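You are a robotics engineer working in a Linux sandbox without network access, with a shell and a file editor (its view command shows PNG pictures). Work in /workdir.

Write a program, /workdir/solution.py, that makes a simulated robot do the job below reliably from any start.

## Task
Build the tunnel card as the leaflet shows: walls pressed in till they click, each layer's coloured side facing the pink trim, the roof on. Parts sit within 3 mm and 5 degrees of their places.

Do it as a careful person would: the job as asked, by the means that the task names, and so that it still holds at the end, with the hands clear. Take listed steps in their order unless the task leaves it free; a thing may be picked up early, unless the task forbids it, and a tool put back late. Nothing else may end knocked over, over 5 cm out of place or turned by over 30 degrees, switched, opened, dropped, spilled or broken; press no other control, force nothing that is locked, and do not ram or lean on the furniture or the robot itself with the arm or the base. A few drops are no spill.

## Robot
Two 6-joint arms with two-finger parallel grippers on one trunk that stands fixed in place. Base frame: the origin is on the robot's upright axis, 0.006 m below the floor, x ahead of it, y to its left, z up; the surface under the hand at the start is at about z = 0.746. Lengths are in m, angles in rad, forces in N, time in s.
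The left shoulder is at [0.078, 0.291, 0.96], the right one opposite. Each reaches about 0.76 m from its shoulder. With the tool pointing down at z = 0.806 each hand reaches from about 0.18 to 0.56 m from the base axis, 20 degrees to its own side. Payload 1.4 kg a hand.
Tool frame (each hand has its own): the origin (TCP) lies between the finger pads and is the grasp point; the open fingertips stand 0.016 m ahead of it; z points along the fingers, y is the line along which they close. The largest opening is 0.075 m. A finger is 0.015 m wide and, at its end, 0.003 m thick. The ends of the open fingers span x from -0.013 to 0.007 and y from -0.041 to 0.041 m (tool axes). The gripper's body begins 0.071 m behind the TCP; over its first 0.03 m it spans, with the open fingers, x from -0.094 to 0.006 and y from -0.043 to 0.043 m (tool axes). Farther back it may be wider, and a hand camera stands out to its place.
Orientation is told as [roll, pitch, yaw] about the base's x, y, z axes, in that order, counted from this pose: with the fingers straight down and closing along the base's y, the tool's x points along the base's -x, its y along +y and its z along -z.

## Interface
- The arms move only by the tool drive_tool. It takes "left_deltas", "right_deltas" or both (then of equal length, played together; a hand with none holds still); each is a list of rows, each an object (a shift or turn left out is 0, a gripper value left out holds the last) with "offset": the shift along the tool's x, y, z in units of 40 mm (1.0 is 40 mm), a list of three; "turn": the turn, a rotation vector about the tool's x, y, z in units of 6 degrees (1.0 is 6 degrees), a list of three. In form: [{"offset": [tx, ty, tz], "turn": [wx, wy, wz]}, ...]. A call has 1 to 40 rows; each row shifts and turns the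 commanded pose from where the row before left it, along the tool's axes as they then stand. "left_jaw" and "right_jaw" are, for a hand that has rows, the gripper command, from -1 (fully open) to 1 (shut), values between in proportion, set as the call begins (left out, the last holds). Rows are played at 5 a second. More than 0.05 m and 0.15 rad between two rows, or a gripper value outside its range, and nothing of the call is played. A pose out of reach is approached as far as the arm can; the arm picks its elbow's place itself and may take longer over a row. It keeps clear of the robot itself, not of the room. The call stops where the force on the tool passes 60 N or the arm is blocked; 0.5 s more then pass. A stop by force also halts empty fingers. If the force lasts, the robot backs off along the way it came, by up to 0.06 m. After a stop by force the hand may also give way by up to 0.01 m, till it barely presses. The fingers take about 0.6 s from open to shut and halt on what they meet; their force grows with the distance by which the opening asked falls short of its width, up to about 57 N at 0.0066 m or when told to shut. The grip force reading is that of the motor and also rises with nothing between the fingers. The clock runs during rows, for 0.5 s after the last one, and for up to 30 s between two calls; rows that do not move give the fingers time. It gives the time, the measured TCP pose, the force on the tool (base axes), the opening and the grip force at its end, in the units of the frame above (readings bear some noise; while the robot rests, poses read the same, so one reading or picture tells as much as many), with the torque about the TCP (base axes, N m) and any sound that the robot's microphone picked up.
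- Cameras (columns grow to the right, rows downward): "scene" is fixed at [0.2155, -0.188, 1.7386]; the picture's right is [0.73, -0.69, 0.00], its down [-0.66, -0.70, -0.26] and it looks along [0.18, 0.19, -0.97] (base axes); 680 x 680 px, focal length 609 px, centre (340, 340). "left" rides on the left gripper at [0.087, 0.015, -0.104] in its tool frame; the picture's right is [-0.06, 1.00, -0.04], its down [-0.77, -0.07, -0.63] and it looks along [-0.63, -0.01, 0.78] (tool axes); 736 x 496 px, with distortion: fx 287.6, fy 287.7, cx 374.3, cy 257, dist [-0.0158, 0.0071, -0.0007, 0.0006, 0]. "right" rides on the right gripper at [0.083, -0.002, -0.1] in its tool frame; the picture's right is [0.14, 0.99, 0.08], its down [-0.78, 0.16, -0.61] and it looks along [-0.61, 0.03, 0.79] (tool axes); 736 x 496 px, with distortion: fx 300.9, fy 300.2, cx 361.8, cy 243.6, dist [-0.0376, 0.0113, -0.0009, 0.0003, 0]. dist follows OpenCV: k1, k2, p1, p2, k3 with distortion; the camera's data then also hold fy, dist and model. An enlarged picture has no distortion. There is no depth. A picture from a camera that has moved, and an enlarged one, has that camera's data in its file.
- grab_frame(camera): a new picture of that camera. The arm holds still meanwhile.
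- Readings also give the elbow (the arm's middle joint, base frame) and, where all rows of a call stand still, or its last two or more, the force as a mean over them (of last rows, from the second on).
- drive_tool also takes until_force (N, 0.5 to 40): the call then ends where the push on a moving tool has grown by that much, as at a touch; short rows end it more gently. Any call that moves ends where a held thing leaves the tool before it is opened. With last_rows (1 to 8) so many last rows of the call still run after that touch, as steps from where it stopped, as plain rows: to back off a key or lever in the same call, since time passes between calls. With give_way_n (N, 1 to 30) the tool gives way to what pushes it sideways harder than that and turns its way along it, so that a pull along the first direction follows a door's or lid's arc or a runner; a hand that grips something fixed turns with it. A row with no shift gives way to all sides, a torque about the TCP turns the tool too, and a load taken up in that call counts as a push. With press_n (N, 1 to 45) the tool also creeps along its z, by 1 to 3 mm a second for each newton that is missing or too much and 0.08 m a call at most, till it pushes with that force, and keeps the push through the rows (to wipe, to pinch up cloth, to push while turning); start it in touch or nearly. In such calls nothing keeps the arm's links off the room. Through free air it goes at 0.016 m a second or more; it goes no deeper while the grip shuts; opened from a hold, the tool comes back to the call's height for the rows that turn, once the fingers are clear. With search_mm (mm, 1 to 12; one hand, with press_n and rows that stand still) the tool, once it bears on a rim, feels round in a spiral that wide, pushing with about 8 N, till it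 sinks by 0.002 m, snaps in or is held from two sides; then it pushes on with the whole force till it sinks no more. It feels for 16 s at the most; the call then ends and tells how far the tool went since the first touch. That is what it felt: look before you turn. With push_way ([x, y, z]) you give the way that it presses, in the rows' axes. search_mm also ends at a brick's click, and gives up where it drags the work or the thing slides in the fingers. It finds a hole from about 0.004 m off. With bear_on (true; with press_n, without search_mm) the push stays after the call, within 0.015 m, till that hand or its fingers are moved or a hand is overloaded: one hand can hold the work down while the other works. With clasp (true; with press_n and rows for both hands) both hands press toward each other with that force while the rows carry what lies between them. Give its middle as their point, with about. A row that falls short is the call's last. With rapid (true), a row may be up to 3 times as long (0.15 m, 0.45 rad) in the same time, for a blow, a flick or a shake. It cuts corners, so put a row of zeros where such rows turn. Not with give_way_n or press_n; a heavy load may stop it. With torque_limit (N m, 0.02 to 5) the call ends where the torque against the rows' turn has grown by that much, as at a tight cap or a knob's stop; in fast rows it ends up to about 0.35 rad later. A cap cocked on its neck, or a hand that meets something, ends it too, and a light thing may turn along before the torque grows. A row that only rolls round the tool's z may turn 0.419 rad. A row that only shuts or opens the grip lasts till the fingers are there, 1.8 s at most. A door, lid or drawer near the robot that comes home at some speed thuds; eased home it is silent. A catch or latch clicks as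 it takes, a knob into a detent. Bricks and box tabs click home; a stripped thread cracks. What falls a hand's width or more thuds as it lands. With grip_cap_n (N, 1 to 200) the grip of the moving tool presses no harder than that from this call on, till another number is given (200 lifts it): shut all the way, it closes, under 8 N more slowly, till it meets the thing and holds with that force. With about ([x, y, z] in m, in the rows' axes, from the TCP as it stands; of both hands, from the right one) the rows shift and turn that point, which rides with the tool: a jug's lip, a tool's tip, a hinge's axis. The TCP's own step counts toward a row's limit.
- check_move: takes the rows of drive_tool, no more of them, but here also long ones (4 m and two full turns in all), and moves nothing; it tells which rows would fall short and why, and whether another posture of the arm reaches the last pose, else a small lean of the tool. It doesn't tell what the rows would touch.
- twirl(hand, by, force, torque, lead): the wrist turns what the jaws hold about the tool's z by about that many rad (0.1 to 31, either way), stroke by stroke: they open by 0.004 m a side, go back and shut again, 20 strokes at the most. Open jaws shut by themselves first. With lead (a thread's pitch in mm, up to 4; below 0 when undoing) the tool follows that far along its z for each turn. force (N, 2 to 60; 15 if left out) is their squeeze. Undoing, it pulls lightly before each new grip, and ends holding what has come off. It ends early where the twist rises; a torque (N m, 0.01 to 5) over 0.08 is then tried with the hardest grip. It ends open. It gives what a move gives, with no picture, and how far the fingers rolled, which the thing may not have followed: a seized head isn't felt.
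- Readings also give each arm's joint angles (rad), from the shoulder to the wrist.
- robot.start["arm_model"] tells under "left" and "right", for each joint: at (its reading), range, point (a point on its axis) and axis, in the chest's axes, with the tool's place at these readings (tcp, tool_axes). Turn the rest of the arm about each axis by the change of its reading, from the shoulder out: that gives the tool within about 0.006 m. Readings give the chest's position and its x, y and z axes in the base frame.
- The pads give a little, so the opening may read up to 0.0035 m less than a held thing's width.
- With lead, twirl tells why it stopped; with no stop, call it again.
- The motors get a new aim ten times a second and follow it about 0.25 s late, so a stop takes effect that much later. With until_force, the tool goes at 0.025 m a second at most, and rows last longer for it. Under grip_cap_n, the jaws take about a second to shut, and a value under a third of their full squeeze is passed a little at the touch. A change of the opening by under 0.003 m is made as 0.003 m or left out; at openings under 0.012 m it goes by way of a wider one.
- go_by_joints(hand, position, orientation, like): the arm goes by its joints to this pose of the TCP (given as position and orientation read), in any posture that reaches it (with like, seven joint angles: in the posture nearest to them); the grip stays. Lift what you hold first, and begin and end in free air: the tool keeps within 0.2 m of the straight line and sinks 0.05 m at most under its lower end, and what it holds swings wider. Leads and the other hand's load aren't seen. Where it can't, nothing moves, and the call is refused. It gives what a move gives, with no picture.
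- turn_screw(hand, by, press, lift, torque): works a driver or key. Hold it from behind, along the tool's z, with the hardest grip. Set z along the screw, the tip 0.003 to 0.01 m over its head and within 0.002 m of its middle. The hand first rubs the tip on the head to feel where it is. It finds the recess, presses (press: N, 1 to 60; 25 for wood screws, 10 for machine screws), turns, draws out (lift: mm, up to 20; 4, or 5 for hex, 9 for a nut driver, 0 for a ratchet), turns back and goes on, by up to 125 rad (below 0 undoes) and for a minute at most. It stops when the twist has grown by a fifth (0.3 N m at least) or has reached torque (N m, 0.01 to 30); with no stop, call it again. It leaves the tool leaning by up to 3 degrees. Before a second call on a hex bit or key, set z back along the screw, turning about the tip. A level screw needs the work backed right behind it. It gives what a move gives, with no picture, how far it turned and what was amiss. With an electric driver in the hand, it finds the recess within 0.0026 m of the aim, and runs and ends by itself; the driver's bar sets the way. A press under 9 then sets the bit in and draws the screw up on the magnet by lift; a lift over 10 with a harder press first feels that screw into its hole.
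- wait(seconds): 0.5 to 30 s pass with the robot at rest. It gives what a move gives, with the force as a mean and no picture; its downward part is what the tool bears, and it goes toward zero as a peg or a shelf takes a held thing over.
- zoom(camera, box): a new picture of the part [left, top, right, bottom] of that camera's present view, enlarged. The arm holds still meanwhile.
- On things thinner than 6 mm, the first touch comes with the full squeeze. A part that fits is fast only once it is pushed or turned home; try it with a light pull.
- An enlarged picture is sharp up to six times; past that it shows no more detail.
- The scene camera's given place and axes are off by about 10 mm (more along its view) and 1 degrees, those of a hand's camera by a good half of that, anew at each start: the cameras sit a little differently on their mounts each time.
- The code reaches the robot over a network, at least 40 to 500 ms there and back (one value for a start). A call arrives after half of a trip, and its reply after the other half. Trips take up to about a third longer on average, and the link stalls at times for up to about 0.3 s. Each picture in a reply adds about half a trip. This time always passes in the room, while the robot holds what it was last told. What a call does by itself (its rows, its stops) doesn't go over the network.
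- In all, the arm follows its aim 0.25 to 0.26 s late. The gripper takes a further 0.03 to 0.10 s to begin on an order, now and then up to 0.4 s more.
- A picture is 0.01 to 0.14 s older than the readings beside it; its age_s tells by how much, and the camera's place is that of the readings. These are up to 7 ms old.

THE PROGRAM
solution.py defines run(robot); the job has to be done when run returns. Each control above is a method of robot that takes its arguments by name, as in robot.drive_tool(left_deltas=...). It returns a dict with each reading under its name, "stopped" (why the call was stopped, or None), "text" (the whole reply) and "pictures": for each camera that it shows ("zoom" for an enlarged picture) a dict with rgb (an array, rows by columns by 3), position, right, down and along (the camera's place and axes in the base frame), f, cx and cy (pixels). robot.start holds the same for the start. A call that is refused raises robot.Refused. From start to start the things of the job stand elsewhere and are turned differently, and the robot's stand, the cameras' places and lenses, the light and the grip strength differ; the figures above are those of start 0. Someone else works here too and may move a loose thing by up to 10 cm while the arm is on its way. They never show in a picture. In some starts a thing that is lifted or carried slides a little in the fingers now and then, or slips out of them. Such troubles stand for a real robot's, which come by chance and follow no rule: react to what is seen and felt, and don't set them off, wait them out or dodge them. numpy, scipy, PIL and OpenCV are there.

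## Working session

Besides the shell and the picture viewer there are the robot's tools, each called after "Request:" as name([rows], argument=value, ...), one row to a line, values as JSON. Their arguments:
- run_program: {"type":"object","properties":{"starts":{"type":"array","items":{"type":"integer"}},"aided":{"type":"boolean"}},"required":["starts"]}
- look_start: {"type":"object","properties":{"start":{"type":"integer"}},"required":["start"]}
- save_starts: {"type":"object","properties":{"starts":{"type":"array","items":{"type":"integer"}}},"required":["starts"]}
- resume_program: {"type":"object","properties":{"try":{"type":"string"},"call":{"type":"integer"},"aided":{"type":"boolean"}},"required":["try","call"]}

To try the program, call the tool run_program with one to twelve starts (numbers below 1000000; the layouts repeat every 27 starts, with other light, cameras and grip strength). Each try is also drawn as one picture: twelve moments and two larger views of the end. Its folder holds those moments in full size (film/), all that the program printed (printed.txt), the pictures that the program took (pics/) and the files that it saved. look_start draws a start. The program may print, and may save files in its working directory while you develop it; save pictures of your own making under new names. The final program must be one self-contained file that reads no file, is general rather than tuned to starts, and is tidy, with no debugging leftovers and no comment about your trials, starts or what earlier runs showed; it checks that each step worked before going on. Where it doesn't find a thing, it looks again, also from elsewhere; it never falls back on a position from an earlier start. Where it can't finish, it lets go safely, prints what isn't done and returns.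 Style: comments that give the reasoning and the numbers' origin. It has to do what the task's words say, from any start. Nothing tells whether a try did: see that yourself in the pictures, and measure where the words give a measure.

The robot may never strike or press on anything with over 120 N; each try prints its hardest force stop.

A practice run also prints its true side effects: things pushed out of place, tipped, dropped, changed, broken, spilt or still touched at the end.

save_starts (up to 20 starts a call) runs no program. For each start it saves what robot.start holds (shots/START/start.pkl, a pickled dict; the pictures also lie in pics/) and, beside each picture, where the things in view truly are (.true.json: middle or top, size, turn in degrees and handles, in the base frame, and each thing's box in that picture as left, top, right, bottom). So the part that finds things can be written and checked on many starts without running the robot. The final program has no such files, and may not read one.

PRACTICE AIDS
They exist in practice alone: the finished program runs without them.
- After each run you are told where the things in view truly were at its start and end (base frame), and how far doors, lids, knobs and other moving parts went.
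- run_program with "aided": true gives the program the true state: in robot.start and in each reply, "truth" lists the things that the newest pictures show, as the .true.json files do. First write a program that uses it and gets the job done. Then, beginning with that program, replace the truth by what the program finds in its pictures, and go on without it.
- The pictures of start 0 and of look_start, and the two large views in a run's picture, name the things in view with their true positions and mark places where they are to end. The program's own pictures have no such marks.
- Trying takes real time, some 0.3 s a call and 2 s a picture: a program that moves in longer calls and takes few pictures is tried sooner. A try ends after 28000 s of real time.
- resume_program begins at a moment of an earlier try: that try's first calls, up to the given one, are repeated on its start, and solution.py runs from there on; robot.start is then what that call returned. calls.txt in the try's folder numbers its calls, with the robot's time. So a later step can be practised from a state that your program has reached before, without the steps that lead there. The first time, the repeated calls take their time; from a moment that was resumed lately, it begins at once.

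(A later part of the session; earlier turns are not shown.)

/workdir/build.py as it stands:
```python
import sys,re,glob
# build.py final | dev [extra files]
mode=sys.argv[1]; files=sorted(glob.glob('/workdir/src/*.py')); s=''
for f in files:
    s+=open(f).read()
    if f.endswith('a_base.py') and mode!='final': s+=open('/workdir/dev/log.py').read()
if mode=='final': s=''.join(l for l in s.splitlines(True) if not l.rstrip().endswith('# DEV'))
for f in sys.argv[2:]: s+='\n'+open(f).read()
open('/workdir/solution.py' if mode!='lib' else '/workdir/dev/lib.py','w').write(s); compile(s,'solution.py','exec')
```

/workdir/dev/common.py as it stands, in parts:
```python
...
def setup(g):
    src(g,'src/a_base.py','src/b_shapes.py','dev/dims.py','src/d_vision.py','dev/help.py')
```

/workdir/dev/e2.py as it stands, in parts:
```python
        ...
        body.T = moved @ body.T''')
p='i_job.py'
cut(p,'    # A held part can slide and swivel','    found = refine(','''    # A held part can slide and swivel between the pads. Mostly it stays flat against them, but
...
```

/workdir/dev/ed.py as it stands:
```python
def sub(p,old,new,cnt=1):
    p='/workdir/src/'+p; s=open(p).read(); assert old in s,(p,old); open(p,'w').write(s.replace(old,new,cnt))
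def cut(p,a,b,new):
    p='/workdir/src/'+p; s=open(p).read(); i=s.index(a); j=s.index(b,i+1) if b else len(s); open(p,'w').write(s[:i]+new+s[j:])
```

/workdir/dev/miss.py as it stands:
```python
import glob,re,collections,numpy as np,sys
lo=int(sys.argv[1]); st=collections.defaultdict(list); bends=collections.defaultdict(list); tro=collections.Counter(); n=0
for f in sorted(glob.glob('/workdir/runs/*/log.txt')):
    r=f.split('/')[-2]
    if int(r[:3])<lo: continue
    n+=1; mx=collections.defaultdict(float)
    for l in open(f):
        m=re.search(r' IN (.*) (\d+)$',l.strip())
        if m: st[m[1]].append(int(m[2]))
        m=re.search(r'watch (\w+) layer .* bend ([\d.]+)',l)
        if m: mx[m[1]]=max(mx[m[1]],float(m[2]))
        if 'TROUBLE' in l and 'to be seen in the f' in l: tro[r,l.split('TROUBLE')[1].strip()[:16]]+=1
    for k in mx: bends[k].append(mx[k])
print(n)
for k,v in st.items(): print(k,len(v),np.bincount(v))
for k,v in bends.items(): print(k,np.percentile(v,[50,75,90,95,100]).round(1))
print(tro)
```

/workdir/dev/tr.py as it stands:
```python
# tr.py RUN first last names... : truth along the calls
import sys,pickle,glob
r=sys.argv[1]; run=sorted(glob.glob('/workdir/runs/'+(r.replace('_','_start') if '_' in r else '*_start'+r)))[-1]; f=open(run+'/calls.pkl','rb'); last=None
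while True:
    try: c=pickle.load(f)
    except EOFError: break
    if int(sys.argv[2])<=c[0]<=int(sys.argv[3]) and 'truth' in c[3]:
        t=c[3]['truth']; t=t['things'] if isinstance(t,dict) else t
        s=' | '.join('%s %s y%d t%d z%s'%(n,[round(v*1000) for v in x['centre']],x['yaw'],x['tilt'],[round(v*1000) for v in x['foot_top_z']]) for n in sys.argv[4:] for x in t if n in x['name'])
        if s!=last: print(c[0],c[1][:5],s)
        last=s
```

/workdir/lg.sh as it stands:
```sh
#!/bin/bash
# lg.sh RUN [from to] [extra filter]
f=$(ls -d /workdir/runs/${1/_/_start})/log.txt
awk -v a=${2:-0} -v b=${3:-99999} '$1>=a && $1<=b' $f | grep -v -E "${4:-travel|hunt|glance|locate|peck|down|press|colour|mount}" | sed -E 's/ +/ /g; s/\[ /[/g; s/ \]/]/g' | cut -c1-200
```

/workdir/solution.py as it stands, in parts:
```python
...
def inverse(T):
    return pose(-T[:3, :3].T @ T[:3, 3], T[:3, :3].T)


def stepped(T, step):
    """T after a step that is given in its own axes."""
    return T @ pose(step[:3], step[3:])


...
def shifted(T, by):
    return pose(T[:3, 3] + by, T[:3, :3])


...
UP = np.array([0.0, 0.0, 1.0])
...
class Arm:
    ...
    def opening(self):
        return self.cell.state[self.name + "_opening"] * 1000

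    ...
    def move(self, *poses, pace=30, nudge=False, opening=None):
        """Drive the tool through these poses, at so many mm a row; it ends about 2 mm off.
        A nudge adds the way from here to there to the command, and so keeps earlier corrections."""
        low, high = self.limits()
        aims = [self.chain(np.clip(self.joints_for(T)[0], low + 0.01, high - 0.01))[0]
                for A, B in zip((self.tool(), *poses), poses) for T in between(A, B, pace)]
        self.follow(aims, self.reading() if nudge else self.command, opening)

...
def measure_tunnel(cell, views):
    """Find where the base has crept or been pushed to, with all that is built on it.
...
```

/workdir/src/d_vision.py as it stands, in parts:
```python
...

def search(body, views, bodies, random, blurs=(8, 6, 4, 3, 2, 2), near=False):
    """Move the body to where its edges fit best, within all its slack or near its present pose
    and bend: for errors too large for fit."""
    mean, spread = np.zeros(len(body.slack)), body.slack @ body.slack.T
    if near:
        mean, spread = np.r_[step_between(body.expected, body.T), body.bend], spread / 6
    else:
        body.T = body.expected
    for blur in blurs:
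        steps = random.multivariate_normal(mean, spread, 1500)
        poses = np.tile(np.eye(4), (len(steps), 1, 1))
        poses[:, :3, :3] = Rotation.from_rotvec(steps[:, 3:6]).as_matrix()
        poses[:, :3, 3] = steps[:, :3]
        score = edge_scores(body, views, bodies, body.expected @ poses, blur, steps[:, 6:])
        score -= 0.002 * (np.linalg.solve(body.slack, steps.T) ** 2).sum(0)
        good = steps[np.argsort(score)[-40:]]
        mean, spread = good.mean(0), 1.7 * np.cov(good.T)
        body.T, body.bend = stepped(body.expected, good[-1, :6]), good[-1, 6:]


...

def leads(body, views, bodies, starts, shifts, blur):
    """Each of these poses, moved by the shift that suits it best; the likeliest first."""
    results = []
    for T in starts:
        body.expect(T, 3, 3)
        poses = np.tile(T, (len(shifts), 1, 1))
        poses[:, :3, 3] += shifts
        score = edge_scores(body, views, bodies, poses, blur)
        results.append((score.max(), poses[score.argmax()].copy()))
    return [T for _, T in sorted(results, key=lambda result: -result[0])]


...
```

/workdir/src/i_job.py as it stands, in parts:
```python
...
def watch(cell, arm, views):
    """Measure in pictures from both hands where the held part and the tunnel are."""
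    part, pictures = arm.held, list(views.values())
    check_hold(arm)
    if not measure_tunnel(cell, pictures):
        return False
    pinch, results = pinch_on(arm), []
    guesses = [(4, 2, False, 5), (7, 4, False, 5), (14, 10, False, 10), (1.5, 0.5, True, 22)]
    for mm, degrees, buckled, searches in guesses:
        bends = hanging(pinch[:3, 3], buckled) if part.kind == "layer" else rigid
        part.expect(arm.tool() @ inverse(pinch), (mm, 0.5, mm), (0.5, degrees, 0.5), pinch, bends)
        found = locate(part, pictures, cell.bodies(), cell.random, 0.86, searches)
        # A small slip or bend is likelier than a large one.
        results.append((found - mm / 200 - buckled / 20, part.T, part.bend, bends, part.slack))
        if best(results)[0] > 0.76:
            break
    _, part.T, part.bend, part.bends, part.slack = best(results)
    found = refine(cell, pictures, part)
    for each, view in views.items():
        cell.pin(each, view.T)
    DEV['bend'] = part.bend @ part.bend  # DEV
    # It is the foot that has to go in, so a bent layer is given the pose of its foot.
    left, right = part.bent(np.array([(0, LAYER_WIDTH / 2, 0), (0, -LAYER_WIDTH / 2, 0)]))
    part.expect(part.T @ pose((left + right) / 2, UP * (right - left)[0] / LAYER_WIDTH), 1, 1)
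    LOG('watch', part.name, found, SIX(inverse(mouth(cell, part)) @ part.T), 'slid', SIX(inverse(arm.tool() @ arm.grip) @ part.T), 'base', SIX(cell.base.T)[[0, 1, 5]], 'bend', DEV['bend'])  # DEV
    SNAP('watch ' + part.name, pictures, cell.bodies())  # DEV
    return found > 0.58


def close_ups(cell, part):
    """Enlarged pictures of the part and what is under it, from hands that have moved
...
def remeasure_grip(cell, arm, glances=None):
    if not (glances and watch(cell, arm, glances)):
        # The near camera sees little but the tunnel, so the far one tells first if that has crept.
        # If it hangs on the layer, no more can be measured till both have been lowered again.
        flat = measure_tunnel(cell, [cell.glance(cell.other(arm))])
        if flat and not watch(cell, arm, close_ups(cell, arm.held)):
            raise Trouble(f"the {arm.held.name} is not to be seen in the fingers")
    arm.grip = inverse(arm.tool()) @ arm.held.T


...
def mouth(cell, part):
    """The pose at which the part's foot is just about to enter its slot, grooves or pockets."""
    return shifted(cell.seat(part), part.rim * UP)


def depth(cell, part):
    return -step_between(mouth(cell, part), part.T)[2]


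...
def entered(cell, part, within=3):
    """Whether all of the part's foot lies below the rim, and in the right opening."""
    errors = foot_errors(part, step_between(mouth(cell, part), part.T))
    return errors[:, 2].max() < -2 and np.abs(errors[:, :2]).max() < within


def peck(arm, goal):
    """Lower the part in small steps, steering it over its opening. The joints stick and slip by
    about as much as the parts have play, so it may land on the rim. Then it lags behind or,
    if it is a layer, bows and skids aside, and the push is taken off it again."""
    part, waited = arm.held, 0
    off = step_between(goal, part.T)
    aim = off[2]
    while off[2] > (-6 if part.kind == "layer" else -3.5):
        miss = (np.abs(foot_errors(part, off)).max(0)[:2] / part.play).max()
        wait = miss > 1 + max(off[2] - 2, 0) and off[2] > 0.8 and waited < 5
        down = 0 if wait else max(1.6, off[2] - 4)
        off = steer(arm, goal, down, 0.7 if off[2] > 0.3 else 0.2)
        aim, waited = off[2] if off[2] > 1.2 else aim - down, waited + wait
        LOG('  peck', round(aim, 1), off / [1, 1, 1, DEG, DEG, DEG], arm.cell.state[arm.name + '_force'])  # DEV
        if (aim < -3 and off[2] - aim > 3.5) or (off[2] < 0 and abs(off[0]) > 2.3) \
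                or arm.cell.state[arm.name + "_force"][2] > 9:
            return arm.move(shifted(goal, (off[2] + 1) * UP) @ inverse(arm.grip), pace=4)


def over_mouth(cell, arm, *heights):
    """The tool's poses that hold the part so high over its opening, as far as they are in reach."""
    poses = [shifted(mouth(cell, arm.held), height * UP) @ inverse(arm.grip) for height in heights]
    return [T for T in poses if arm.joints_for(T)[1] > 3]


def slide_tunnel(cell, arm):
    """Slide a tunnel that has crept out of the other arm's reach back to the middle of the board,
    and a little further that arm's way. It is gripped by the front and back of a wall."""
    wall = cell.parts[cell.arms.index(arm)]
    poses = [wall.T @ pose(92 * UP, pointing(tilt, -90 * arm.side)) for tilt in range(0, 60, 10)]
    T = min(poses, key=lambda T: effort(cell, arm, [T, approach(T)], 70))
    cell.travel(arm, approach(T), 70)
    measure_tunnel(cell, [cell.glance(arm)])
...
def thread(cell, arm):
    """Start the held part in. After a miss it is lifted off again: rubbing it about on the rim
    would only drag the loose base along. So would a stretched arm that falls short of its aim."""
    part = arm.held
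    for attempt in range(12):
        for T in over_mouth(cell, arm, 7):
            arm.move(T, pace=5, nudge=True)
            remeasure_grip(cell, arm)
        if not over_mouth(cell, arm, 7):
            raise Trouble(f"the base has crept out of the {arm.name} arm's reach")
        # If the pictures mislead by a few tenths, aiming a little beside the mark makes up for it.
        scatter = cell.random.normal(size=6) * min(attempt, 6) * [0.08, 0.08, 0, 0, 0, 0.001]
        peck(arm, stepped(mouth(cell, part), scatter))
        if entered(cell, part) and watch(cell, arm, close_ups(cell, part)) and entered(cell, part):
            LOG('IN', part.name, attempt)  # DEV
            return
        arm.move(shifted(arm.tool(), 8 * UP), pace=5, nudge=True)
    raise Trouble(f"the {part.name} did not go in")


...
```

```bash
cd /workdir && cat > dev/e.py <<'EOF'
from ed import *
old=open('/workdir/src_106/d_vision.py').read()
cut('d_vision.py','def search(','def leads(',old[old.index('def search('):old.index('def leads(')])
sub('i_job.py','''    guesses = [(4, 2, False, 5), (7, 4, False, 5), (14, 10, False, 10), (1.5, 0.5, True, 22)]
    for mm, degrees, buckled, searches in guesses:
''','''    slips = [(4, 2, False, 5), (7, 4, False, 5), (14, 10, False, 10)]
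    for mm, degrees, buckled, searches in slips + [(2, 0.7, True, 14)] * (part.kind == "layer"):
''')
sub('i_job.py','''where the held part and the tunnel are."""''','''where the held part and the tunnel are.
    Gives the share of the part's edges that were found."""''')
sub('i_job.py','''    if not measure_tunnel(cell, pictures):
        return False
''','''    if not measure_tunnel(cell, pictures):
        return 0
''')
sub('i_job.py','    return found > 0.58\n','    return found\n')
sub('i_job.py','if not (glances and watch(cell, arm, glances)):','if not (glances and watch(cell, arm, glances) > 0.58):')
sub('i_job.py','if flat and not watch(cell, arm, close_ups(cell, arm.held)):','if flat and watch(cell, arm, close_ups(cell, arm.held)) < 0.52:')
sub('i_job.py','def peck(arm, goal):','def peck(arm, goal, deep):')
sub('i_job.py','''and the push is taken off it again."""''','''and the push is taken off it again.
    Tells whether the tool has got so deep without any of that."""''')
sub('i_job.py','''    while off[2] > (-6 if part.kind == "layer" else -3.5):''','''    while off[2] > -deep:''')
sub('i_job.py','''            return arm.move(shifted(goal, (off[2] + 1) * UP) @ inverse(arm.grip), pace=4)
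''','''            arm.move(shifted(goal, (off[2] + 1) * UP) @ inverse(arm.grip), pace=4)
            return False
    return True


def goes_in(cell, arm, goal):
    """One go at the opening. A flimsy layer buckles on the rim without being felt, and stays bent
    if that goes far; so it is looked at early. Buckled, under 0.58 of its edges are found."""
    part = arm.held
    for deep in (2.3, 6) if part.kind == "layer" else (3.5,):
        if not (peck(arm, goal, deep) or entered(cell, part)):
            return False
        if watch(cell, arm, close_ups(cell, part)) < 0.58 or depth(cell, part) < 1:
            return False
    return entered(cell, part)
''')
sub('i_job.py','''        peck(arm, stepped(mouth(cell, part), scatter))
        if entered(cell, part) and watch(cell, arm, close_ups(cell, part)) and entered(cell, part):
''','''        if goes_in(cell, arm, stepped(mouth(cell, part), scatter)):
''')
EOF
(cd dev && python3 e.py) && python3 build.py final && awk 'length>100' solution.py; python3 build.py dev && cp -r src src_109
```

```text
(no output)
```

Request:
run_program(starts=[199,194,197,13,151,14,17,18,25,26], aided=true)

```text
start 199: the program ran to its end; ended at 716 s after 537 calls; force stops 0; side effects: none; picture: runs/109_start199/film.png
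truly, at the start (base frame, m): orange sky layer middle [0.403, -0.275, 0.792], turned -90.0 degrees; purple hill layer middle [0.56, 0.076, 0.785], turned -90.0 degrees; teal tree layer middle [0.399, 0.076, 0.788], turned -90.0 degrees; pink tulip layer middle [0.482, -0.275, 0.791], turned -90.0 degrees; cream window layer middle [0.476, 0.076, 0.793], turned -90.0 degrees; tunnel card roof middle [0.566, -0.302, 0.764], turned 90.0 degrees; white grooved wall middle [0.496, 0.166, 0.799], turned 98.0 degrees; white grooved wall middle [0.441, -0.39, 0.799], turned 90.0 degrees; beech feed block middle [0.453, 0.705, 0.77], turned -48.0 degrees; black hand wheel middle [0.551, 0.664, 0.787], turned -92.0 degrees; black bearing clamp middle [0.416, 0.762, 0.752], turned -87.0 degrees
truly, at the end (base frame, m): orange sky layer middle [0.506, -0.101, 0.803], turned -89.0 degrees; purple hill layer middle [0.496, -0.1, 0.796], turned -89.0 degrees; teal tree layer middle [0.488, -0.101, 0.799], turned -89.0 degrees; pink tulip layer middle [0.479, -0.101, 0.802], turned -89.0 degrees; cream window layer middle [0.469, -0.101, 0.804], turned -89.0 degrees; tunnel card roof middle [0.488, -0.101, 0.852], turned 91.0 degrees; white grooved wall middle [0.487, -0.043, 0.803], turned 91.0 degrees; white grooved wall middle [0.489, -0.159, 0.803], turned 91.0 degrees; tunnel card base middle [0.48, -0.101, 0.756], turned -89.0 degrees; blue project board middle [0.478, -0.099, 0.755], turned -90.0 degrees
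The tunnel card is built.

start 194: the program ran to its end; ended at 676 s after 556 calls; force stops 0; side effects: none; picture: runs/109_start194/film.png
truly, at the start (base frame, m): orange sky layer middle [0.366, -0.279, 0.793], turned -87.0 degrees; purple hill layer middle [0.51, 0.106, 0.785], turned -87.0 degrees; teal tree layer middle [0.337, 0.096, 0.788], turned -87.0 degrees; pink tulip layer middle [0.448, -0.274, 0.792], turned -87.0 degrees; cream window layer middle [0.422, 0.101, 0.794], turned -87.0 degrees; tunnel card roof middle [0.533, -0.324, 0.762], turned 100.0 degrees; white grooved wall middle [0.434, 0.225, 0.8], turned 93.0 degrees; white grooved wall middle [0.41, -0.4, 0.8], turned 93.0 degrees; tunnel card base middle [0.434, -0.087, 0.754], turned -87.0 degrees; blue project board middle [0.432, -0.087, 0.753], turned -87.0 degrees
truly, at the end (base frame, m): orange sky layer middle [0.461, -0.086, 0.805], turned -86.0 degrees; purple hill layer middle [0.45, -0.086, 0.797], turned -87.0 degrees; teal tree layer middle [0.441, -0.087, 0.8], turned -87.0 degrees; pink tulip layer middle [0.431, -0.088, 0.803], turned -87.0 degrees; cream window layer middle [0.422, -0.088, 0.805], turned -87.0 degrees; tunnel card roof middle [0.44, -0.087, 0.856], turned 93.0 degrees; white grooved wall middle [0.437, -0.025, 0.804], turned 93.0 degrees; white grooved wall middle [0.445, -0.149, 0.804], turned 93.0 degrees; tunnel card base middle [0.433, -0.087, 0.754], turned -87.0 degrees; blue project board middle [0.432, -0.087, 0.753], turned -87.0 degrees
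The tunnel card is built.

start 197: the program ran to its end; ended at 641 s after 444 calls; force stops 0; side effects: none; picture: runs/109_start197/film.png
truly, at the start (base frame, m): orange sky layer middle [0.405, -0.31, 0.797], turned -92.0 degrees; purple hill layer middle [0.592, 0.062, 0.79], turned -92.0 degrees; teal tree layer middle [0.417, 0.07, 0.792], turned -92.0 degrees; pink tulip layer middle [0.49, -0.314, 0.796], turned -92.0 degrees; cream window layer middle [0.502, 0.066, 0.798], turned -93.0 degrees; tunnel card roof middle [0.589, -0.345, 0.766], turned -129.0 degrees; white grooved wall middle [0.527, 0.19, 0.805], turned 88.0 degrees; white grooved wall middle [0.44, -0.437, 0.805], turned 88.0 degrees; tunnel card base middle [0.496, -0.124, 0.758], turned -92.0 degrees; blue project board middle [0.494, -0.124, 0.757], turned -92.0 degrees
truly, at the end (base frame, m): orange sky layer middle [0.522, -0.129, 0.809], turned -92.0 degrees; purple hill layer middle [0.512, -0.129, 0.802], turned -92.0 degrees; teal tree layer middle [0.503, -0.129, 0.804], turned -92.0 degrees; pink tulip layer middle [0.493, -0.128, 0.808], turned -92.0 degrees; cream window layer middle [0.483, -0.128, 0.81], turned -92.0 degrees; tunnel card roof middle [0.502, -0.129, 0.861], turned -92.0 degrees; white grooved wall middle [0.504, -0.066, 0.809], turned 88.0 degrees; white grooved wall middle [0.501, -0.192, 0.809], turned 88.0 degrees; tunnel card base middle [0.494, -0.129, 0.758], turned -92.0 degrees; blue project board middle [0.494, -0.124, 0.757], turned -92.0 degrees; beech feed block middle [0.493, 0.598, 0.771], turned -116.0 degrees
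The tunnel card is built.

start 13: the program ran to its end; ended at 710 s after 517 calls; force stops 0; side effects: none; picture: runs/109_start13/film.png
truly, at the start (base frame, m): orange sky layer middle [0.307, -0.314, 0.8], turned -94.0 degrees; purple hill layer middle [0.5, 0.045, 0.793], turned -94.0 degrees; teal tree layer middle [0.329, 0.057, 0.795], turned -94.0 degrees; pink tulip layer middle [0.39, -0.32, 0.799], turned -94.0 degrees; cream window layer middle [0.412, 0.051, 0.801], turned -94.0 degrees; tunnel card roof middle [0.459, -0.375, 0.769], turned 69.0 degrees; white grooved wall middle [0.44, 0.171, 0.807], turned 86.0 degrees; white grooved wall middle [0.342, -0.412, 0.807], turned 82.0 degrees; tunnel card base middle [0.4, -0.135, 0.762], turned -94.0 degrees; blue project board middle [0.399, -0.134, 0.761], turned -94.0 degrees; tunnel card leaflet middle [0.693, -0.119, 0.881], turned -93.0 degrees
truly, at the end (base frame, m): orange sky layer middle [0.425, -0.139, 0.812], turned -95.0 degrees; purple hill layer middle [0.416, -0.139, 0.804], turned -95.0 degrees; teal tree layer middle [0.407, -0.138, 0.807], turned -95.0 degrees; pink tulip layer middle [0.397, -0.136, 0.81], turned -95.0 degrees; cream window layer middle [0.387, -0.136, 0.812], turned -95.0 degrees; tunnel card roof middle [0.406, -0.137, 0.863], turned 85.0 degrees; white grooved wall middle [0.412, -0.076, 0.811], turned 84.0 degrees; white grooved wall middle [0.401, -0.199, 0.811], turned 85.0 degrees; tunnel card base middle [0.399, -0.137, 0.762], turned -95.0 degrees; blue project board middle [0.399, -0.134, 0.761], turned -94.0 degrees; beech feed block middle [0.369, 0.649, 0.774], turned -87.0 degrees
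The tunnel card is built.

start 151: the program ran to its end; ended at 820 s after 571 calls; force stops 0; side effects: none; picture: runs/109_start151/film.png
truly, at the start (base frame, m): orange sky layer middle [0.435, -0.304, 0.802], turned -95.0 degrees; purple hill layer middle [0.631, 0.058, 0.794], turned -95.0 degrees; teal tree layer middle [0.459, 0.072, 0.797], turned -95.0 degrees; pink tulip layer middle [0.517, -0.31, 0.8], turned -95.0 degrees; cream window layer middle [0.541, 0.065, 0.802], turned -95.0 degrees; tunnel card roof middle [0.602, -0.372, 0.771], turned 105.0 degrees; white grooved wall middle [0.572, 0.186, 0.809], turned 85.0 degrees; white grooved wall middle [0.463, -0.43, 0.809], turned 85.0 degrees; tunnel card base middle [0.529, -0.123, 0.763], turned -95.0 degrees; blue project board middle [0.527, -0.123, 0.762], turned -95.0 degrees
truly, at the end (base frame, m): orange sky layer middle [0.52, -0.123, 0.813], turned -88.0 degrees; purple hill layer middle [0.509, -0.123, 0.806], turned -88.0 degrees; teal tree layer middle [0.5, -0.124, 0.809], turned -89.0 degrees; pink tulip layer middle [0.49, -0.124, 0.812], turned -88.0 degrees; cream window layer middle [0.481, -0.124, 0.814], turned -89.0 degrees; tunnel card roof middle [0.501, -0.124, 0.865], turned -88.0 degrees; white grooved wall middle [0.498, -0.061, 0.813], turned 91.0 degrees; white grooved wall middle [0.502, -0.186, 0.813], turned 92.0 degrees; tunnel card base middle [0.492, -0.124, 0.763], turned -88.0 degrees; blue project board middle [0.49, -0.123, 0.762], turned -89.0 degrees
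The tunnel card is built.

start 14: the program ran to its end; ended at 746 s after 489 calls; force stops 0; side effects: none; picture: runs/109_start14/film.png
truly, at the start (base frame, m): orange sky layer middle [0.449, -0.264, 0.786], turned -90.0 degrees; purple hill layer middle [0.607, 0.101, 0.779], turned -90.0 degrees; teal tree layer middle [0.44, 0.1, 0.781], turned -90.0 degrees; pink tulip layer middle [0.529, -0.263, 0.785], turned -90.0 degrees; cream window layer middle [0.522, 0.1, 0.787], turned -90.0 degrees; tunnel card roof middle [0.604, -0.302, 0.757], turned -65.0 degrees; white grooved wall middle [0.539, 0.22, 0.793], turned 90.0 degrees; white grooved wall middle [0.496, -0.355, 0.793], turned 93.0 degrees; tunnel card base middle [0.524, -0.081, 0.749], turned -90.0 degrees; blue project board middle [0.522, -0.081, 0.748], turned -90.0 degrees; beech feed block middle [0.443, 0.731, 0.763], turned -93.0 degrees; black bearing clamp middle [0.455, 0.779, 0.744], turned -86.0 degrees
truly, at the end (base frame, m): orange sky layer middle [0.533, -0.082, 0.798], turned -87.0 degrees; purple hill layer middle [0.523, -0.081, 0.791], turned -87.0 degrees; teal tree layer middle [0.514, -0.082, 0.793], turned -87.0 degrees; pink tulip layer middle [0.505, -0.083, 0.796], turned -87.0 degrees; cream window layer middle [0.495, -0.083, 0.798], turned -87.0 degrees; tunnel card roof middle [0.514, -0.083, 0.848], turned 93.0 degrees; white grooved wall middle [0.511, -0.022, 0.797], turned 93.0 degrees; white grooved wall middle [0.517, -0.142, 0.797], turned 93.0 degrees; tunnel card base middle [0.506, -0.083, 0.749], turned -87.0 degrees; blue project board middle [0.504, -0.082, 0.748], turned -87.0 degrees
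The tunnel card is built.

start 17: the program ran to its end; ended at 622 s after 436 calls; force stops 0; side effects: none; picture: runs/109_start17/film.png
truly, at the start (base frame, m): orange sky layer middle [0.329, -0.18, 0.785], turned -93.0 degrees; purple hill layer middle [0.507, 0.168, 0.778], turned -93.0 degrees; teal tree layer middle [0.344, 0.176, 0.781], turned -93.0 degrees; pink tulip layer middle [0.409, -0.184, 0.784], turned -93.0 degrees; cream window layer middle [0.422, 0.172, 0.786], turned -93.0 degrees; tunnel card roof middle [0.493, -0.241, 0.756], turned 72.0 degrees; white grooved wall middle [0.448, 0.288, 0.792], turned 87.0 degrees; white grooved wall middle [0.361, -0.299, 0.792], turned 87.0 degrees; tunnel card base middle [0.416, -0.006, 0.749], turned -93.0 degrees; blue project board middle [0.414, -0.006, 0.748], turned -93.0 degrees; tunnel card leaflet middle [0.676, 0.045, 0.868], turned -94.0 degrees
truly, at the end (base frame, m): orange sky layer middle [0.441, -0.01, 0.796], turned -93.0 degrees; purple hill layer middle [0.432, -0.009, 0.789], turned -93.0 degrees; teal tree layer middle [0.423, -0.008, 0.792], turned -93.0 degrees; pink tulip layer middle [0.414, -0.008, 0.795], turned -93.0 degrees; cream window layer middle [0.405, -0.008, 0.797], turned -93.0 degrees; tunnel card roof middle [0.423, -0.009, 0.845], turned 87.0 degrees; white grooved wall middle [0.426, 0.05, 0.796], turned 87.0 degrees; white grooved wall middle [0.42, -0.068, 0.796], turned 87.0 degrees; tunnel card base middle [0.415, -0.008, 0.749], turned -93.0 degrees; blue project board middle [0.414, -0.006, 0.748], turned -93.0 degrees
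The tunnel card is built.

start 18: the program ran to its end; ended at 906 s after 582 calls; force stops 0; side effects: none; picture: runs/109_start18/film.png
truly, at the start (base frame, m): orange sky layer middle [0.459, -0.114, 0.798], turned -85.0 degrees; purple hill layer middle [0.588, 0.261, 0.791], turned -85.0 degrees; teal tree layer middle [0.423, 0.246, 0.794], turned -85.0 degrees; pink tulip layer middle [0.541, -0.106, 0.797], turned -85.0 degrees; cream window layer middle [0.502, 0.253, 0.799], turned -85.0 degrees; tunnel card roof middle [0.625, -0.15, 0.769], turned 97.0 degrees; white grooved wall middle [0.511, 0.373, 0.806], turned 95.0 degrees; white grooved wall middle [0.524, -0.204, 0.806], turned 82.0 degrees; tunnel card base middle [0.521, 0.073, 0.761], turned -85.0 degrees; blue project board middle [0.519, 0.073, 0.76], turned -85.0 degrees
truly, at the end (base frame, m): orange sky layer middle [0.515, 0.067, 0.81], turned -85.0 degrees; purple hill layer middle [0.505, 0.067, 0.803], turned -85.0 degrees; teal tree layer middle [0.496, 0.066, 0.805], turned -85.0 degrees; pink tulip layer middle [0.487, 0.065, 0.808], turned -85.0 degrees; cream window layer middle [0.477, 0.064, 0.81], turned -85.0 degrees; tunnel card roof middle [0.495, 0.065, 0.859], turned 95.0 degrees; white grooved wall middle [0.49, 0.125, 0.809], turned 95.0 degrees; white grooved wall middle [0.501, 0.006, 0.809], turned 95.0 degrees; tunnel card base middle [0.488, 0.065, 0.761], turned -85.0 degrees; blue project board middle [0.488, 0.069, 0.76], turned -85.0 degrees
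The tunnel card is built.

start 25: the program ran to its end; ended at 769 s after 458 calls; force stops 0; side effects: none; picture: runs/109_start25/film.png
truly, at the start (base frame, m): orange sky layer middle [0.349, -0.226, 0.8], turned -90.0 degrees; purple hill layer middle [0.517, 0.152, 0.792], turned -90.0 degrees; teal tree layer middle [0.343, 0.153, 0.795], turned -90.0 degrees; pink tulip layer middle [0.432, -0.226, 0.798], turned -90.0 degrees; cream window layer middle [0.426, 0.152, 0.8], turned -90.0 degrees; tunnel card roof middle [0.521, -0.265, 0.769], turned 121.0 degrees; white grooved wall middle [0.457, 0.251, 0.807], turned 89.0 degrees; white grooved wall middle [0.387, -0.351, 0.807], turned 90.0 degrees; tunnel card base middle [0.429, -0.037, 0.761], turned -90.0 degrees; blue project board middle [0.427, -0.037, 0.76], turned -90.0 degrees; tunnel card leaflet middle [0.7, -0.028, 0.88], turned -92.0 degrees
truly, at the end (base frame, m): orange sky layer middle [0.456, -0.041, 0.812], turned -90.0 degrees; purple hill layer middle [0.446, -0.041, 0.804], turned -90.0 degrees; teal tree layer middle [0.438, -0.041, 0.807], turned -91.0 degrees; pink tulip layer middle [0.427, -0.04, 0.81], turned -90.0 degrees; cream window layer middle [0.417, -0.04, 0.812], turned -91.0 degrees; tunnel card roof middle [0.437, -0.041, 0.864], turned -90.0 degrees; white grooved wall middle [0.437, 0.022, 0.811], turned 90.0 degrees; white grooved wall middle [0.436, -0.103, 0.811], turned 90.0 degrees; tunnel card base middle [0.429, -0.041, 0.761], turned -90.0 degrees; blue project board middle [0.427, -0.037, 0.76], turned -90.0 degrees
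The tunnel card is built.

start 26: the program ran to its end; ended at 1352 s after 682 calls; force stops 0; side effects: none; picture: runs/109_start26/film.png
truly, at the start (base frame, m): orange sky layer middle [0.446, -0.106, 0.796], turned -84.0 degrees; purple hill layer middle [0.564, 0.268, 0.789], turned -84.0 degrees; teal tree layer middle [0.4, 0.249, 0.792], turned -84.0 degrees; pink tulip layer middle [0.525, -0.097, 0.795], turned -84.0 degrees; cream window layer middle [0.481, 0.258, 0.797], turned -84.0 degrees; tunnel card roof middle [0.622, -0.123, 0.767], turned 65.0 degrees; white grooved wall middle [0.485, 0.377, 0.804], turned 96.0 degrees; white grooved wall middle [0.496, -0.219, 0.804], turned 96.0 degrees; tunnel card base middle [0.502, 0.08, 0.76], turned -84.0 degrees; blue project board middle [0.5, 0.08, 0.759], turned -84.0 degrees
truly, at the end (base frame, m): orange sky layer middle [0.527, 0.079, 0.808], turned -82.0 degrees; purple hill layer middle [0.518, 0.078, 0.801], turned -82.0 degrees; teal tree layer middle [0.509, 0.077, 0.803], turned -82.0 degrees; pink tulip layer middle [0.499, 0.076, 0.806], turned -82.0 degrees; cream window layer middle [0.49, 0.075, 0.808], turned -82.0 degrees; tunnel card roof middle [0.509, 0.077, 0.857], turned 98.0 degrees; white grooved wall middle [0.501, 0.136, 0.807], turned 98.0 degrees; white grooved wall middle [0.517, 0.018, 0.807], turned 98.0 degrees; tunnel card base middle [0.501, 0.076, 0.76], turned -82.0 degrees; blue project board middle [0.5, 0.08, 0.759], turned -84.0 degrees
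Setback: the roof is not to be seen in the fingers.
Setback: the roof is not to be seen in the fingers.
Setback: the roof is not to be seen in the fingers.
Setback: the roof is not to be seen in the fingers.
Setback: the roof is not to be seen in the fingers.
Not built in: roof
```

```bash
cd /workdir && cp final_106.py solution.py; python3 dev/miss.py 109 | head -14 | tr '\n' ';'; echo; n=$(./lg.sh 109_26 1 9999 | grep -m1 "plan roof" | cut -d' ' -f1); ./lg.sh 109_26 $n 9999 | sed -E 's/base \[.*//' | cut -c1-150 | head -24; python3 dev/tr.py 109_26 $n 9999 roof | cut -c1-70 | head -24 | paste - -
```

```text
10;left wall 10 [9 1];right wall 10 [9 0 1];orange layer 10 [8 2];purple layer 10 [8 1 0 0 1];teal layer 12 [9 3];pink layer 10 [6 2 0 2];cream layer 10 [9 1];roof 9 [9];orange [0.2 0.6 1.4 4.1 6.7];purple [1.2 1.4 1.9 3.2 4.4];teal [ 0.5  0.6  2.4  7.2 12. ];pink [ 1.3  7.6 10.8 14.  17.2];cream [0.4 0.5 1.9 3.4 4.9];
454 645s scan [0.99 0.93 0.54 0.45 0.4 0.37 0.32 0.35 0.35 0.35 0.45 0.51 0.56]
454 645s PLACED cream layer 0.956 [0.26 0.78 0.14 -0.01 0.08 0.1] 
454 645s plan roof 9.842 right (0 -20 13|t40 to90)
460 664s closed 54.8 [-1.02 -2.58 0.24 0.42 -0.05 -0.21]
465 674s wide right 0.225 [-0.68 0.07 -0.27 -0.05 0.01 -0.13] 0.944
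465 674s watch roof 0.605 [-7.14 -1.55 27.42 -0.51 -0.3 -0.47] slid [0.56 19.63 -1.98 -0.31 -0.1 -0.09] 
469 685s by parts [0.17 0.18 0.18 0.19 0.21 0.21 0.26 0.41]
469 685s watch roof 0.528 [-3.37 0.1 5.81 -0.67 0.82 0.39] slid [-0.12 -1.07 0.21 -0.23 0.4 -0.07] 
480 711s by parts [0.17 0.18 0.18 0.19 0.19 0.19 0.2 0.2]
480 711s watch roof 0.544 [-0.39 -0.13 -3.89 -0.32 0.39 -0.08] slid [0.23 1.58 -0.42 0.16 0.1 0.19] 
485 729s by parts [0.15 0.16 0.17 0.17 0.18 0.2 0.21 0.21]
485 729s watch roof 0.549 [0.59 0.62 8.85 0.3 0.13 -0.08] slid [0.15 1.61 -0.4 0.14 0.21 0.24] 
494 753s by parts [0.16 0.17 0.17 0.18 0.18 0.18 0.23 0.25]
494 753s watch roof 0.455 [-0.67 1.25 -4.97 0.34 0.38 -0.11] slid [-0.21 0.58 2.31 0.28 0.34 0.37] 
499 771s by parts [0.17 0.17 0.2 0.2 0.22 0.23 0.23 0.25]
499 771s watch roof 0.534 [-0.51 -0.28 13.13 0.2 -0.14 0.64] slid [-0.11 0.6 2.4 -0.14 -0.03 0.15] 
512 801s by parts [0.14 0.14 0.15 0.16 0.17 0.19 0.21 0.24]
512 801s watch roof 0.511 [0.45 -0.27 -5.73 -0.16 0.54 -0.53] slid [0.58 -1.18 0.43 0.03 0.35 0.17] 
517 819s by parts [0.17 0.17 0.18 0.22 0.22 0.22 0.22 0.34]
517 819s watch roof 0.542 [-0.13 -0.88 6.82 -0.12 -0.01 0.4] slid [0.05 0.09 -0.03 -0.02 0.03 -0.03] 
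524 838s by parts [0.15 0.16 0.17 0.2 0.21 0.22 0.28 0.28]
524 838s watch roof 0.496 [0.17 0.18 -5.34 -0.2 0.53 0.1] slid [-0.69 0.15 0.23 0.13 0.26 -0.03] 
529 854s by parts [0.18 0.18 0.19 0.19 0.19 0.19 0.21 0.25]
529 854s watch roof 0.541 [-2.44 -0.65 3.39 -0.14 0.48 -0.22] slid [0.55 -0.38 0.33 0.12 0.34 0.15] 
454 zoom roof [622, -123, 767] y65 t0 z[762, 773]	460 drive roof [625, -124, 767] y65 t0 z[761, 773]
461 drive roof [621, -124, 787] y65 t1 z[781, 794]	462 drive roof [499, 74, 890] y97 t1 z[883, 896]
466 drive roof [502, 76, 870] y97 t1 z[863, 876]	470 drive roof [503, 76, 866] y98 t1 z[860, 872]
471 drive roof [505, 77, 864] y98 t1 z[857, 870]	473 drive roof [507, 77, 866] y97 t1 z[859, 872]
474 drive roof [508, 78, 868] y97 t1 z[861, 874]	475 drive roof [508, 77, 867] y97 t0 z[861, 874]
476 drive roof [507, 76, 865] y97 t1 z[859, 871]	477 drive roof [506, 75, 861] y97 t1 z[855, 867]
478 drive roof [506, 75, 860] y97 t1 z[854, 866]	481 drive roof [506, 76, 868] y97 t1 z[861, 874]
482 drive roof [506, 77, 872] y97 t1 z[865, 879]	486 drive roof [505, 76, 867] y97 t1 z[861, 874]
487 drive roof [505, 76, 865] y97 t1 z[859, 871]	488 drive roof [506, 77, 862] y97 t1 z[856, 869]
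489 drive roof [506, 76, 862] y97 t1 z[855, 868]	491 drive roof [507, 76, 860] y97 t1 z[854, 867]
492 drive roof [507, 76, 857] y97 t1 z[851, 864]	495 drive roof [508, 76, 865] y97 t1 z[859, 872]
496 drive roof [506, 75, 875] y98 t0 z[869, 881]	500 drive roof [505, 74, 864] y98 t1 z[858, 870]
```

```bash
cd /workdir && ./lg.sh 109_26 461 469 xxx | cut -c1-170; grep -n -E "LOG\('(  )?(wide|by parts|glance)" src/*.py | cut -c1-230; cat dev/snap.py | head -20 | cut -c1-200
```

```text
461 666s travel right 24 2 [6.9 -25.06 150.36]
462 671s travel left 24 0 [-68.84 80.72 222.36]
464 674s glance left 0.888 [0.7 -0.12 -1.63 -0.17 0.38 0.18] 0.944
465 674s wide right 0.225 [-0.68 0.07 -0.27 -0.05 0.01 -0.13] 0.944
465 674s glance right 0.685 [11.23 -3.12 -18.87 0.04 0.22 0.09] 0.944
465 674s locate tunnel [0.52 0.5 0.5] [-3.27 -6.33 0. -0.02 -0.01 0.58] [0.01 -0.09 0. -0.02 -0.01 -0.04]
465 674s locate roof [0.6 0.56 0.56 0.56 0.56 0.56] [-0.3 -8.01 136.47 -0.52 -0.24 0.12] [0.65 -0.93 -1.01 -0.39 -0.06 -0.19]
465 674s locate roof [0.6 0.56 0.56 0.56 0.56 0.56] [-0.32 -8.01 136.49 -0.54 -0.2 0.11] [0.63 -0.93 -0.99 -0.41 -0.02 -0.21]
465 674s locate roof [0.59 0.56 0.56 0.57 0.56 0.57 0.56 0.57 0.56 0.56 0.57] [-0.33 -8.01 136.5 -0.54 -0.19 0.11] [0.62 -0.93 -0.98 -0.41 -0. -0.21]
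465 674s watch roof 0.605 [-7.14 -1.55 27.42 -0.51 -0.3 -0.47] slid [0.56 19.63 -1.98 -0.31 -0.1 -0.09] base [-3.36 -6.27 0.63] bend 0.0
467 685s glance left 0.862 [0.09 0.08 -0.08 0.01 0.01 -0.02] 0.944
467 685s locate tunnel [0.85] [-3.27 -6.29 -0.01 0.01 -0.01 0.63] [0.09 -0.02 -0.01 0.01 -0.01 0.]
469 685s by parts [0.17 0.18 0.18 0.19 0.21 0.21 0.26 0.41]
469 685s locate tunnel [0.45 0.44 0.44] [-3.25 -6.25 -0.01 0.06 -0.04 0.68] [0.02 0.04 -0.01 0.06 -0.04 0.05]
469 685s locate roof [0.51 0.5 0.5 0.5 0.5 0.5] [3.42 -6.26 114.92 -0.7 0.85 0.99] [0.41 0.65 -0.62 -0.21 0.33 -0.12]
469 685s locate roof [0.51 0.5 0.5 0.5 0.5 0.5] [3.42 -6.26 114.92 -0.7 0.85 0.99] [0.41 0.65 -0.62 -0.21 0.33 -0.12]
469 685s locate roof [0.51 0.5 0.5 0.5 0.5 0.5 0.5 0.5 0.5 0.5 0.5] [3.42 -6.26 114.92 -0.7 0.85 0.99] [0.41 0.65 -0.62 -0.21 0.33 -0.12]
469 685s watch roof 0.528 [-3.37 0.1 5.81 -0.67 0.82 0.39] slid [-0.12 -1.07 0.21 -0.23 0.4 -0.07] base [-3.18 -5.91 0.75] bend 0.0
src/f_cell.py:143:        LOG('  by parts', np.sort([r[0] for r in results])[-8:])  # DEV
src/f_cell.py:160:            LOG('glance' if found > 0.62 else '  wide', arm.name, found, SIX(inverse(arm.camera()) @ view.T), self.scale)  # DEV
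# snap.py RUN [index|tag ...] [-k picture] : overlays of snapshots
import sys; sys.path.insert(0,'/workdir/dev')
from common import *
import subprocess
subprocess.run(['python3','/workdir/build.py','lib'])
import lib; g=vars(lib)
def records(f):
    out=[]
    with open(f,'rb') as h:
        while True:
            try: out.append(pickle.load(h))
            except EOFError: return out
_sh={}
def shape(n):
    if n not in _sh:
        _sh[n]=lib.board_shape() if n=='board' else lib.base_shape() if n=='base' else lib.wall_shape() if 'wall' in n else lib.roof_shape() if 'roof' in n else lib.layer_shape(None if 'orange' in n e
    return _sh[n]
_map={}
def picfile(run,src_):
    if run not in _map:
```

```bash
cd /workdir && python3 - <<'EOF'
import glob,re,numpy as np
R=[]
for f in sorted(glob.glob('/workdir/runs/*/log.txt')):
    r=f.split('/')[-2]
    if int(r[:3])<70: continue
    prev=''
    for l in open(f):
        m=re.search(r'^(\d+) .* glance (\w+) ([\d.]+) \[(.*?)\]',l)
        if m: R.append((r,int(m[1]),float(m[3]),np.linalg.norm(np.array(m[4].split(),float)[:3]),'by parts' in prev,'wide' in prev))
        prev=l
F=np.array([r[2] for r in R]); Lp=np.array([r[3] for r in R]); late=np.array([r[1]>32 for r in R])
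print(len(R))
for name,sel in(('early',~late),('late',late)):
    print(name); print(np.histogram2d(F[sel],Lp[sel],[[.62,.7,.75,.8,1],[0,4,8,11,14,17,25,999]])[0].astype(int))
for r in R:
    if r[1]>32 and r[2]<.8 and r[3]>11: print(r[0],r[1],r[2],round(r[3]),r[4:])
EOF
sed -n '/def find_parts/,/def calibrate_mount/p' src/f_cell.py | grep -n DEV | cut -c1-60
```

```text
7785
early
[[   0    0    0    0    0    0    1]
 [   1    5    1    0    0    2    5]
 [  18    5    2   17    8    9   18]
 [1186  103   50   12    7   24  110]]
late
[[  29    4    0    0    0    1    1]
 [  72    3    0    0    0    0    0]
 [ 219   11    4    0    2    6    0]
 [5722   81   13   11   12    7    3]]
081_start151 195 0.785 17 (False, False)
092_start178 216 0.631 123 (False, True)
093_start151 201 0.787 19 (False, False)
093_start97 202 0.767 18 (False, False)
097_start151 198 0.798 18 (False, False)
097_start97 189 0.792 15 (False, False)
097_start97 227 0.79 18 (False, False)
107_start151 131 0.76 18 (False, False)
109_start151 208 0.762 20 (False, False)
109_start26 465 0.685 22 (False, True)
9:        LOG('  by parts', np.sort([r[0] for r in results])
26:            LOG('glance' if found > 0.62 else '  wide', a
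```

```bash
cd /workdir && ls && grep -n "def glance" -A75 src/f_cell.py
```

```text
b2.sh
build.py
cal.pkl
cal2.pkl
dev
final_084.py
final_106.py
lg.sh
m.png
m2.png
m3.png
m4.png
mont.py
old
pics
runs
shots
sl.sh
solution.py
src
src_013
src_018
src_030
src_039
src_047
src_055
src_062
src_065
src_070
src_074
src_081
src_092
src_097
src_098
src_102
src_106
src_109
start0
tab.py
tab.txt
147:    def glance(self, arm):
148-        """A picture from a hand, with its camera placed by what is in it. A true fit finds over
149-        0.65 of the edges; one that is a grid square off, under 0.56."""
150-        view = self.photograph(arm.name, arm.camera())
151-        if arm.sighted():
152-            means = (lambda: fit([view], self.bodies(), [self.board], [view])[self.board],
153-                     lambda: self.find_board(view, 10, 2), lambda: self.find_parts(view))
154-        else:
155-            slack = ((25, 25, 15), 3) if self.sightings else ((45, 70, 20), (3, 3, 6))
156-            means = (lambda: self.find_board(view, *slack),)
157-        for place in means:
158-            view.expect(arm.camera(), 2, 0.5)
159-            found = place()
160-            LOG('glance' if found > 0.62 else '  wide', arm.name, found, SIX(inverse(arm.camera()) @ view.T), self.scale)  # DEV
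161-            # An arm that has been sighted errs by 12 mm at most, so a leap needs better evidence.
162-            leap = arm.sighted() and np.linalg.norm((view.T - arm.camera())[:3, 3]) > 25
163-            if found > (0.8 if leap else 0.62):
164-                view.sure = True
165-                self.learn(arm, view)
166-                return view
167-        view.T = arm.camera()
168-        return view
169-
170-    def calibrate_mount(self, arm):
171-        """The camera's given place is some millimetres off; the fingers in its picture tell how."""
172-        view = View(np.eye(4), self.robot.grab_frame(camera=arm.name)["pictures"][arm.name])
173-        fingers = Body(np.eye(4), finger_shape(arm.opening()))
174-        fingers.expect(inverse(arm.mount), 6, 0.6)
175-        search(fingers, [view], [], self.random)
176-        found = fit([view], [], [fingers], [fingers], (4, 3, 2, 1.5))[fingers]
177-        LOG('mount', arm.name, found, step_between(fingers.expected, fingers.T) / [1, 1, 1, DEG, DEG, DEG])  # DEV
178-        if found > 0.75:
179-            arm.mount = inverse(fingers.T)
180-        return found > 0.75
181-
182-    # ----- keeping clear
183-
184-    def clearance(self, arm, T, opening=None, ignore=(), beside=None, grip=None):
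185-        """The least gap between the hand at T, with what it holds, and all else. The other arm,
186-        given as balls, is kept 15 mm farther off than things are."""
187-        centres, radii = arm.balls(T, opening)
188-        if grip is not None:
189-            part, G = grip
190-            hull = carry(T @ G, part.shape.hull)
191-            centres, radii = np.r_[centres, hull], np.r_[radii, np.zeros(len(hull))]
192-            ignore = (*ignore, part)
193-        x, z = centres[:, 0], centres[:, 2]
194-        # The leaflet stands at least 15 mm behind the board and leans back by over 25 degrees.
195-        gaps = [z - radii, (165 - x) * 0.9 + z * 0.42 - radii]
196-        for body in self.bodies():
197-            if body not in ignore:
198-                p, boxes = carry(inverse(body.T), centres)[:, None], body.shape.boxes
199-                outside = np.maximum(np.maximum(boxes[:, :3] - p, p - boxes[:, 3:]), 0)
200-                gaps.append(np.sqrt((outside ** 2).sum(2).min(1)) - radii)
201-        if beside is not None:
202-            gaps.append((cdist(centres, beside[0]) - beside[1]).min(1) - radii - 15)
203-        return np.min(gaps)
204-
205-    def travel(self, arm, goal, opening=None):
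206-        """Move to a pose by a way that is in reach and clear of everything."""
207-        start, beside = arm.tool(), self.other(arm).balls()
208-        grip = (arm.held, arm.grip) if arm.held else None
209-        widths = [arm.opening()] + ([] if opening is None else [opening])
210-
211-        def room(T):
212-            return min(self.clearance(arm, T, w, beside=beside, grip=grip) for w in widths)
213-
214-        # Less than the gap asked for is kept only close to an end that itself has less.
215-        ends = [(T[:3, 3], room(T), arm.joints_for(T)[1]) for T in (start, goal)]
216-
217-        def free(A, B, keep):
218-            for T in between(A, B, 10):
219-                need = min(keep, *(gap - 1 + keep / 100 * np.linalg.norm(T[:3, 3] - p)
220-                                   for p, gap, _ in ends))
221-                if arm.joints_for(T)[1] < min(4, *(e[2] - 1 for e in ends)) or room(T) < need:
222-                    return False
```

```bash
cd /workdir && cat dev/ed.py; cat build.py; diff -r src src_109 && echo same
```

```text
def sub(p,old,new,cnt=1):
    p='/workdir/src/'+p; s=open(p).read(); assert old in s,(p,old); open(p,'w').write(s.replace(old,new,cnt))
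def cut(p,a,b,new):
    p='/workdir/src/'+p; s=open(p).read(); i=s.index(a); j=s.index(b,i+1) if b else len(s); open(p,'w').write(s[:i]+new+s[j:])
import sys,re,glob
# build.py final | dev [extra files]
mode=sys.argv[1]; files=sorted(glob.glob('/workdir/src/*.py')); s=''
for f in files:
    s+=open(f).read()
    if f.endswith('a_base.py') and mode!='final': s+=open('/workdir/dev/log.py').read()
if mode=='final': s=''.join(l for l in s.splitlines(True) if not l.rstrip().endswith('# DEV'))
for f in sys.argv[2:]: s+='\n'+open(f).read()
open('/workdir/solution.py' if mode!='lib' else '/workdir/dev/lib.py','w').write(s); compile(s,'solution.py','exec')
same
```

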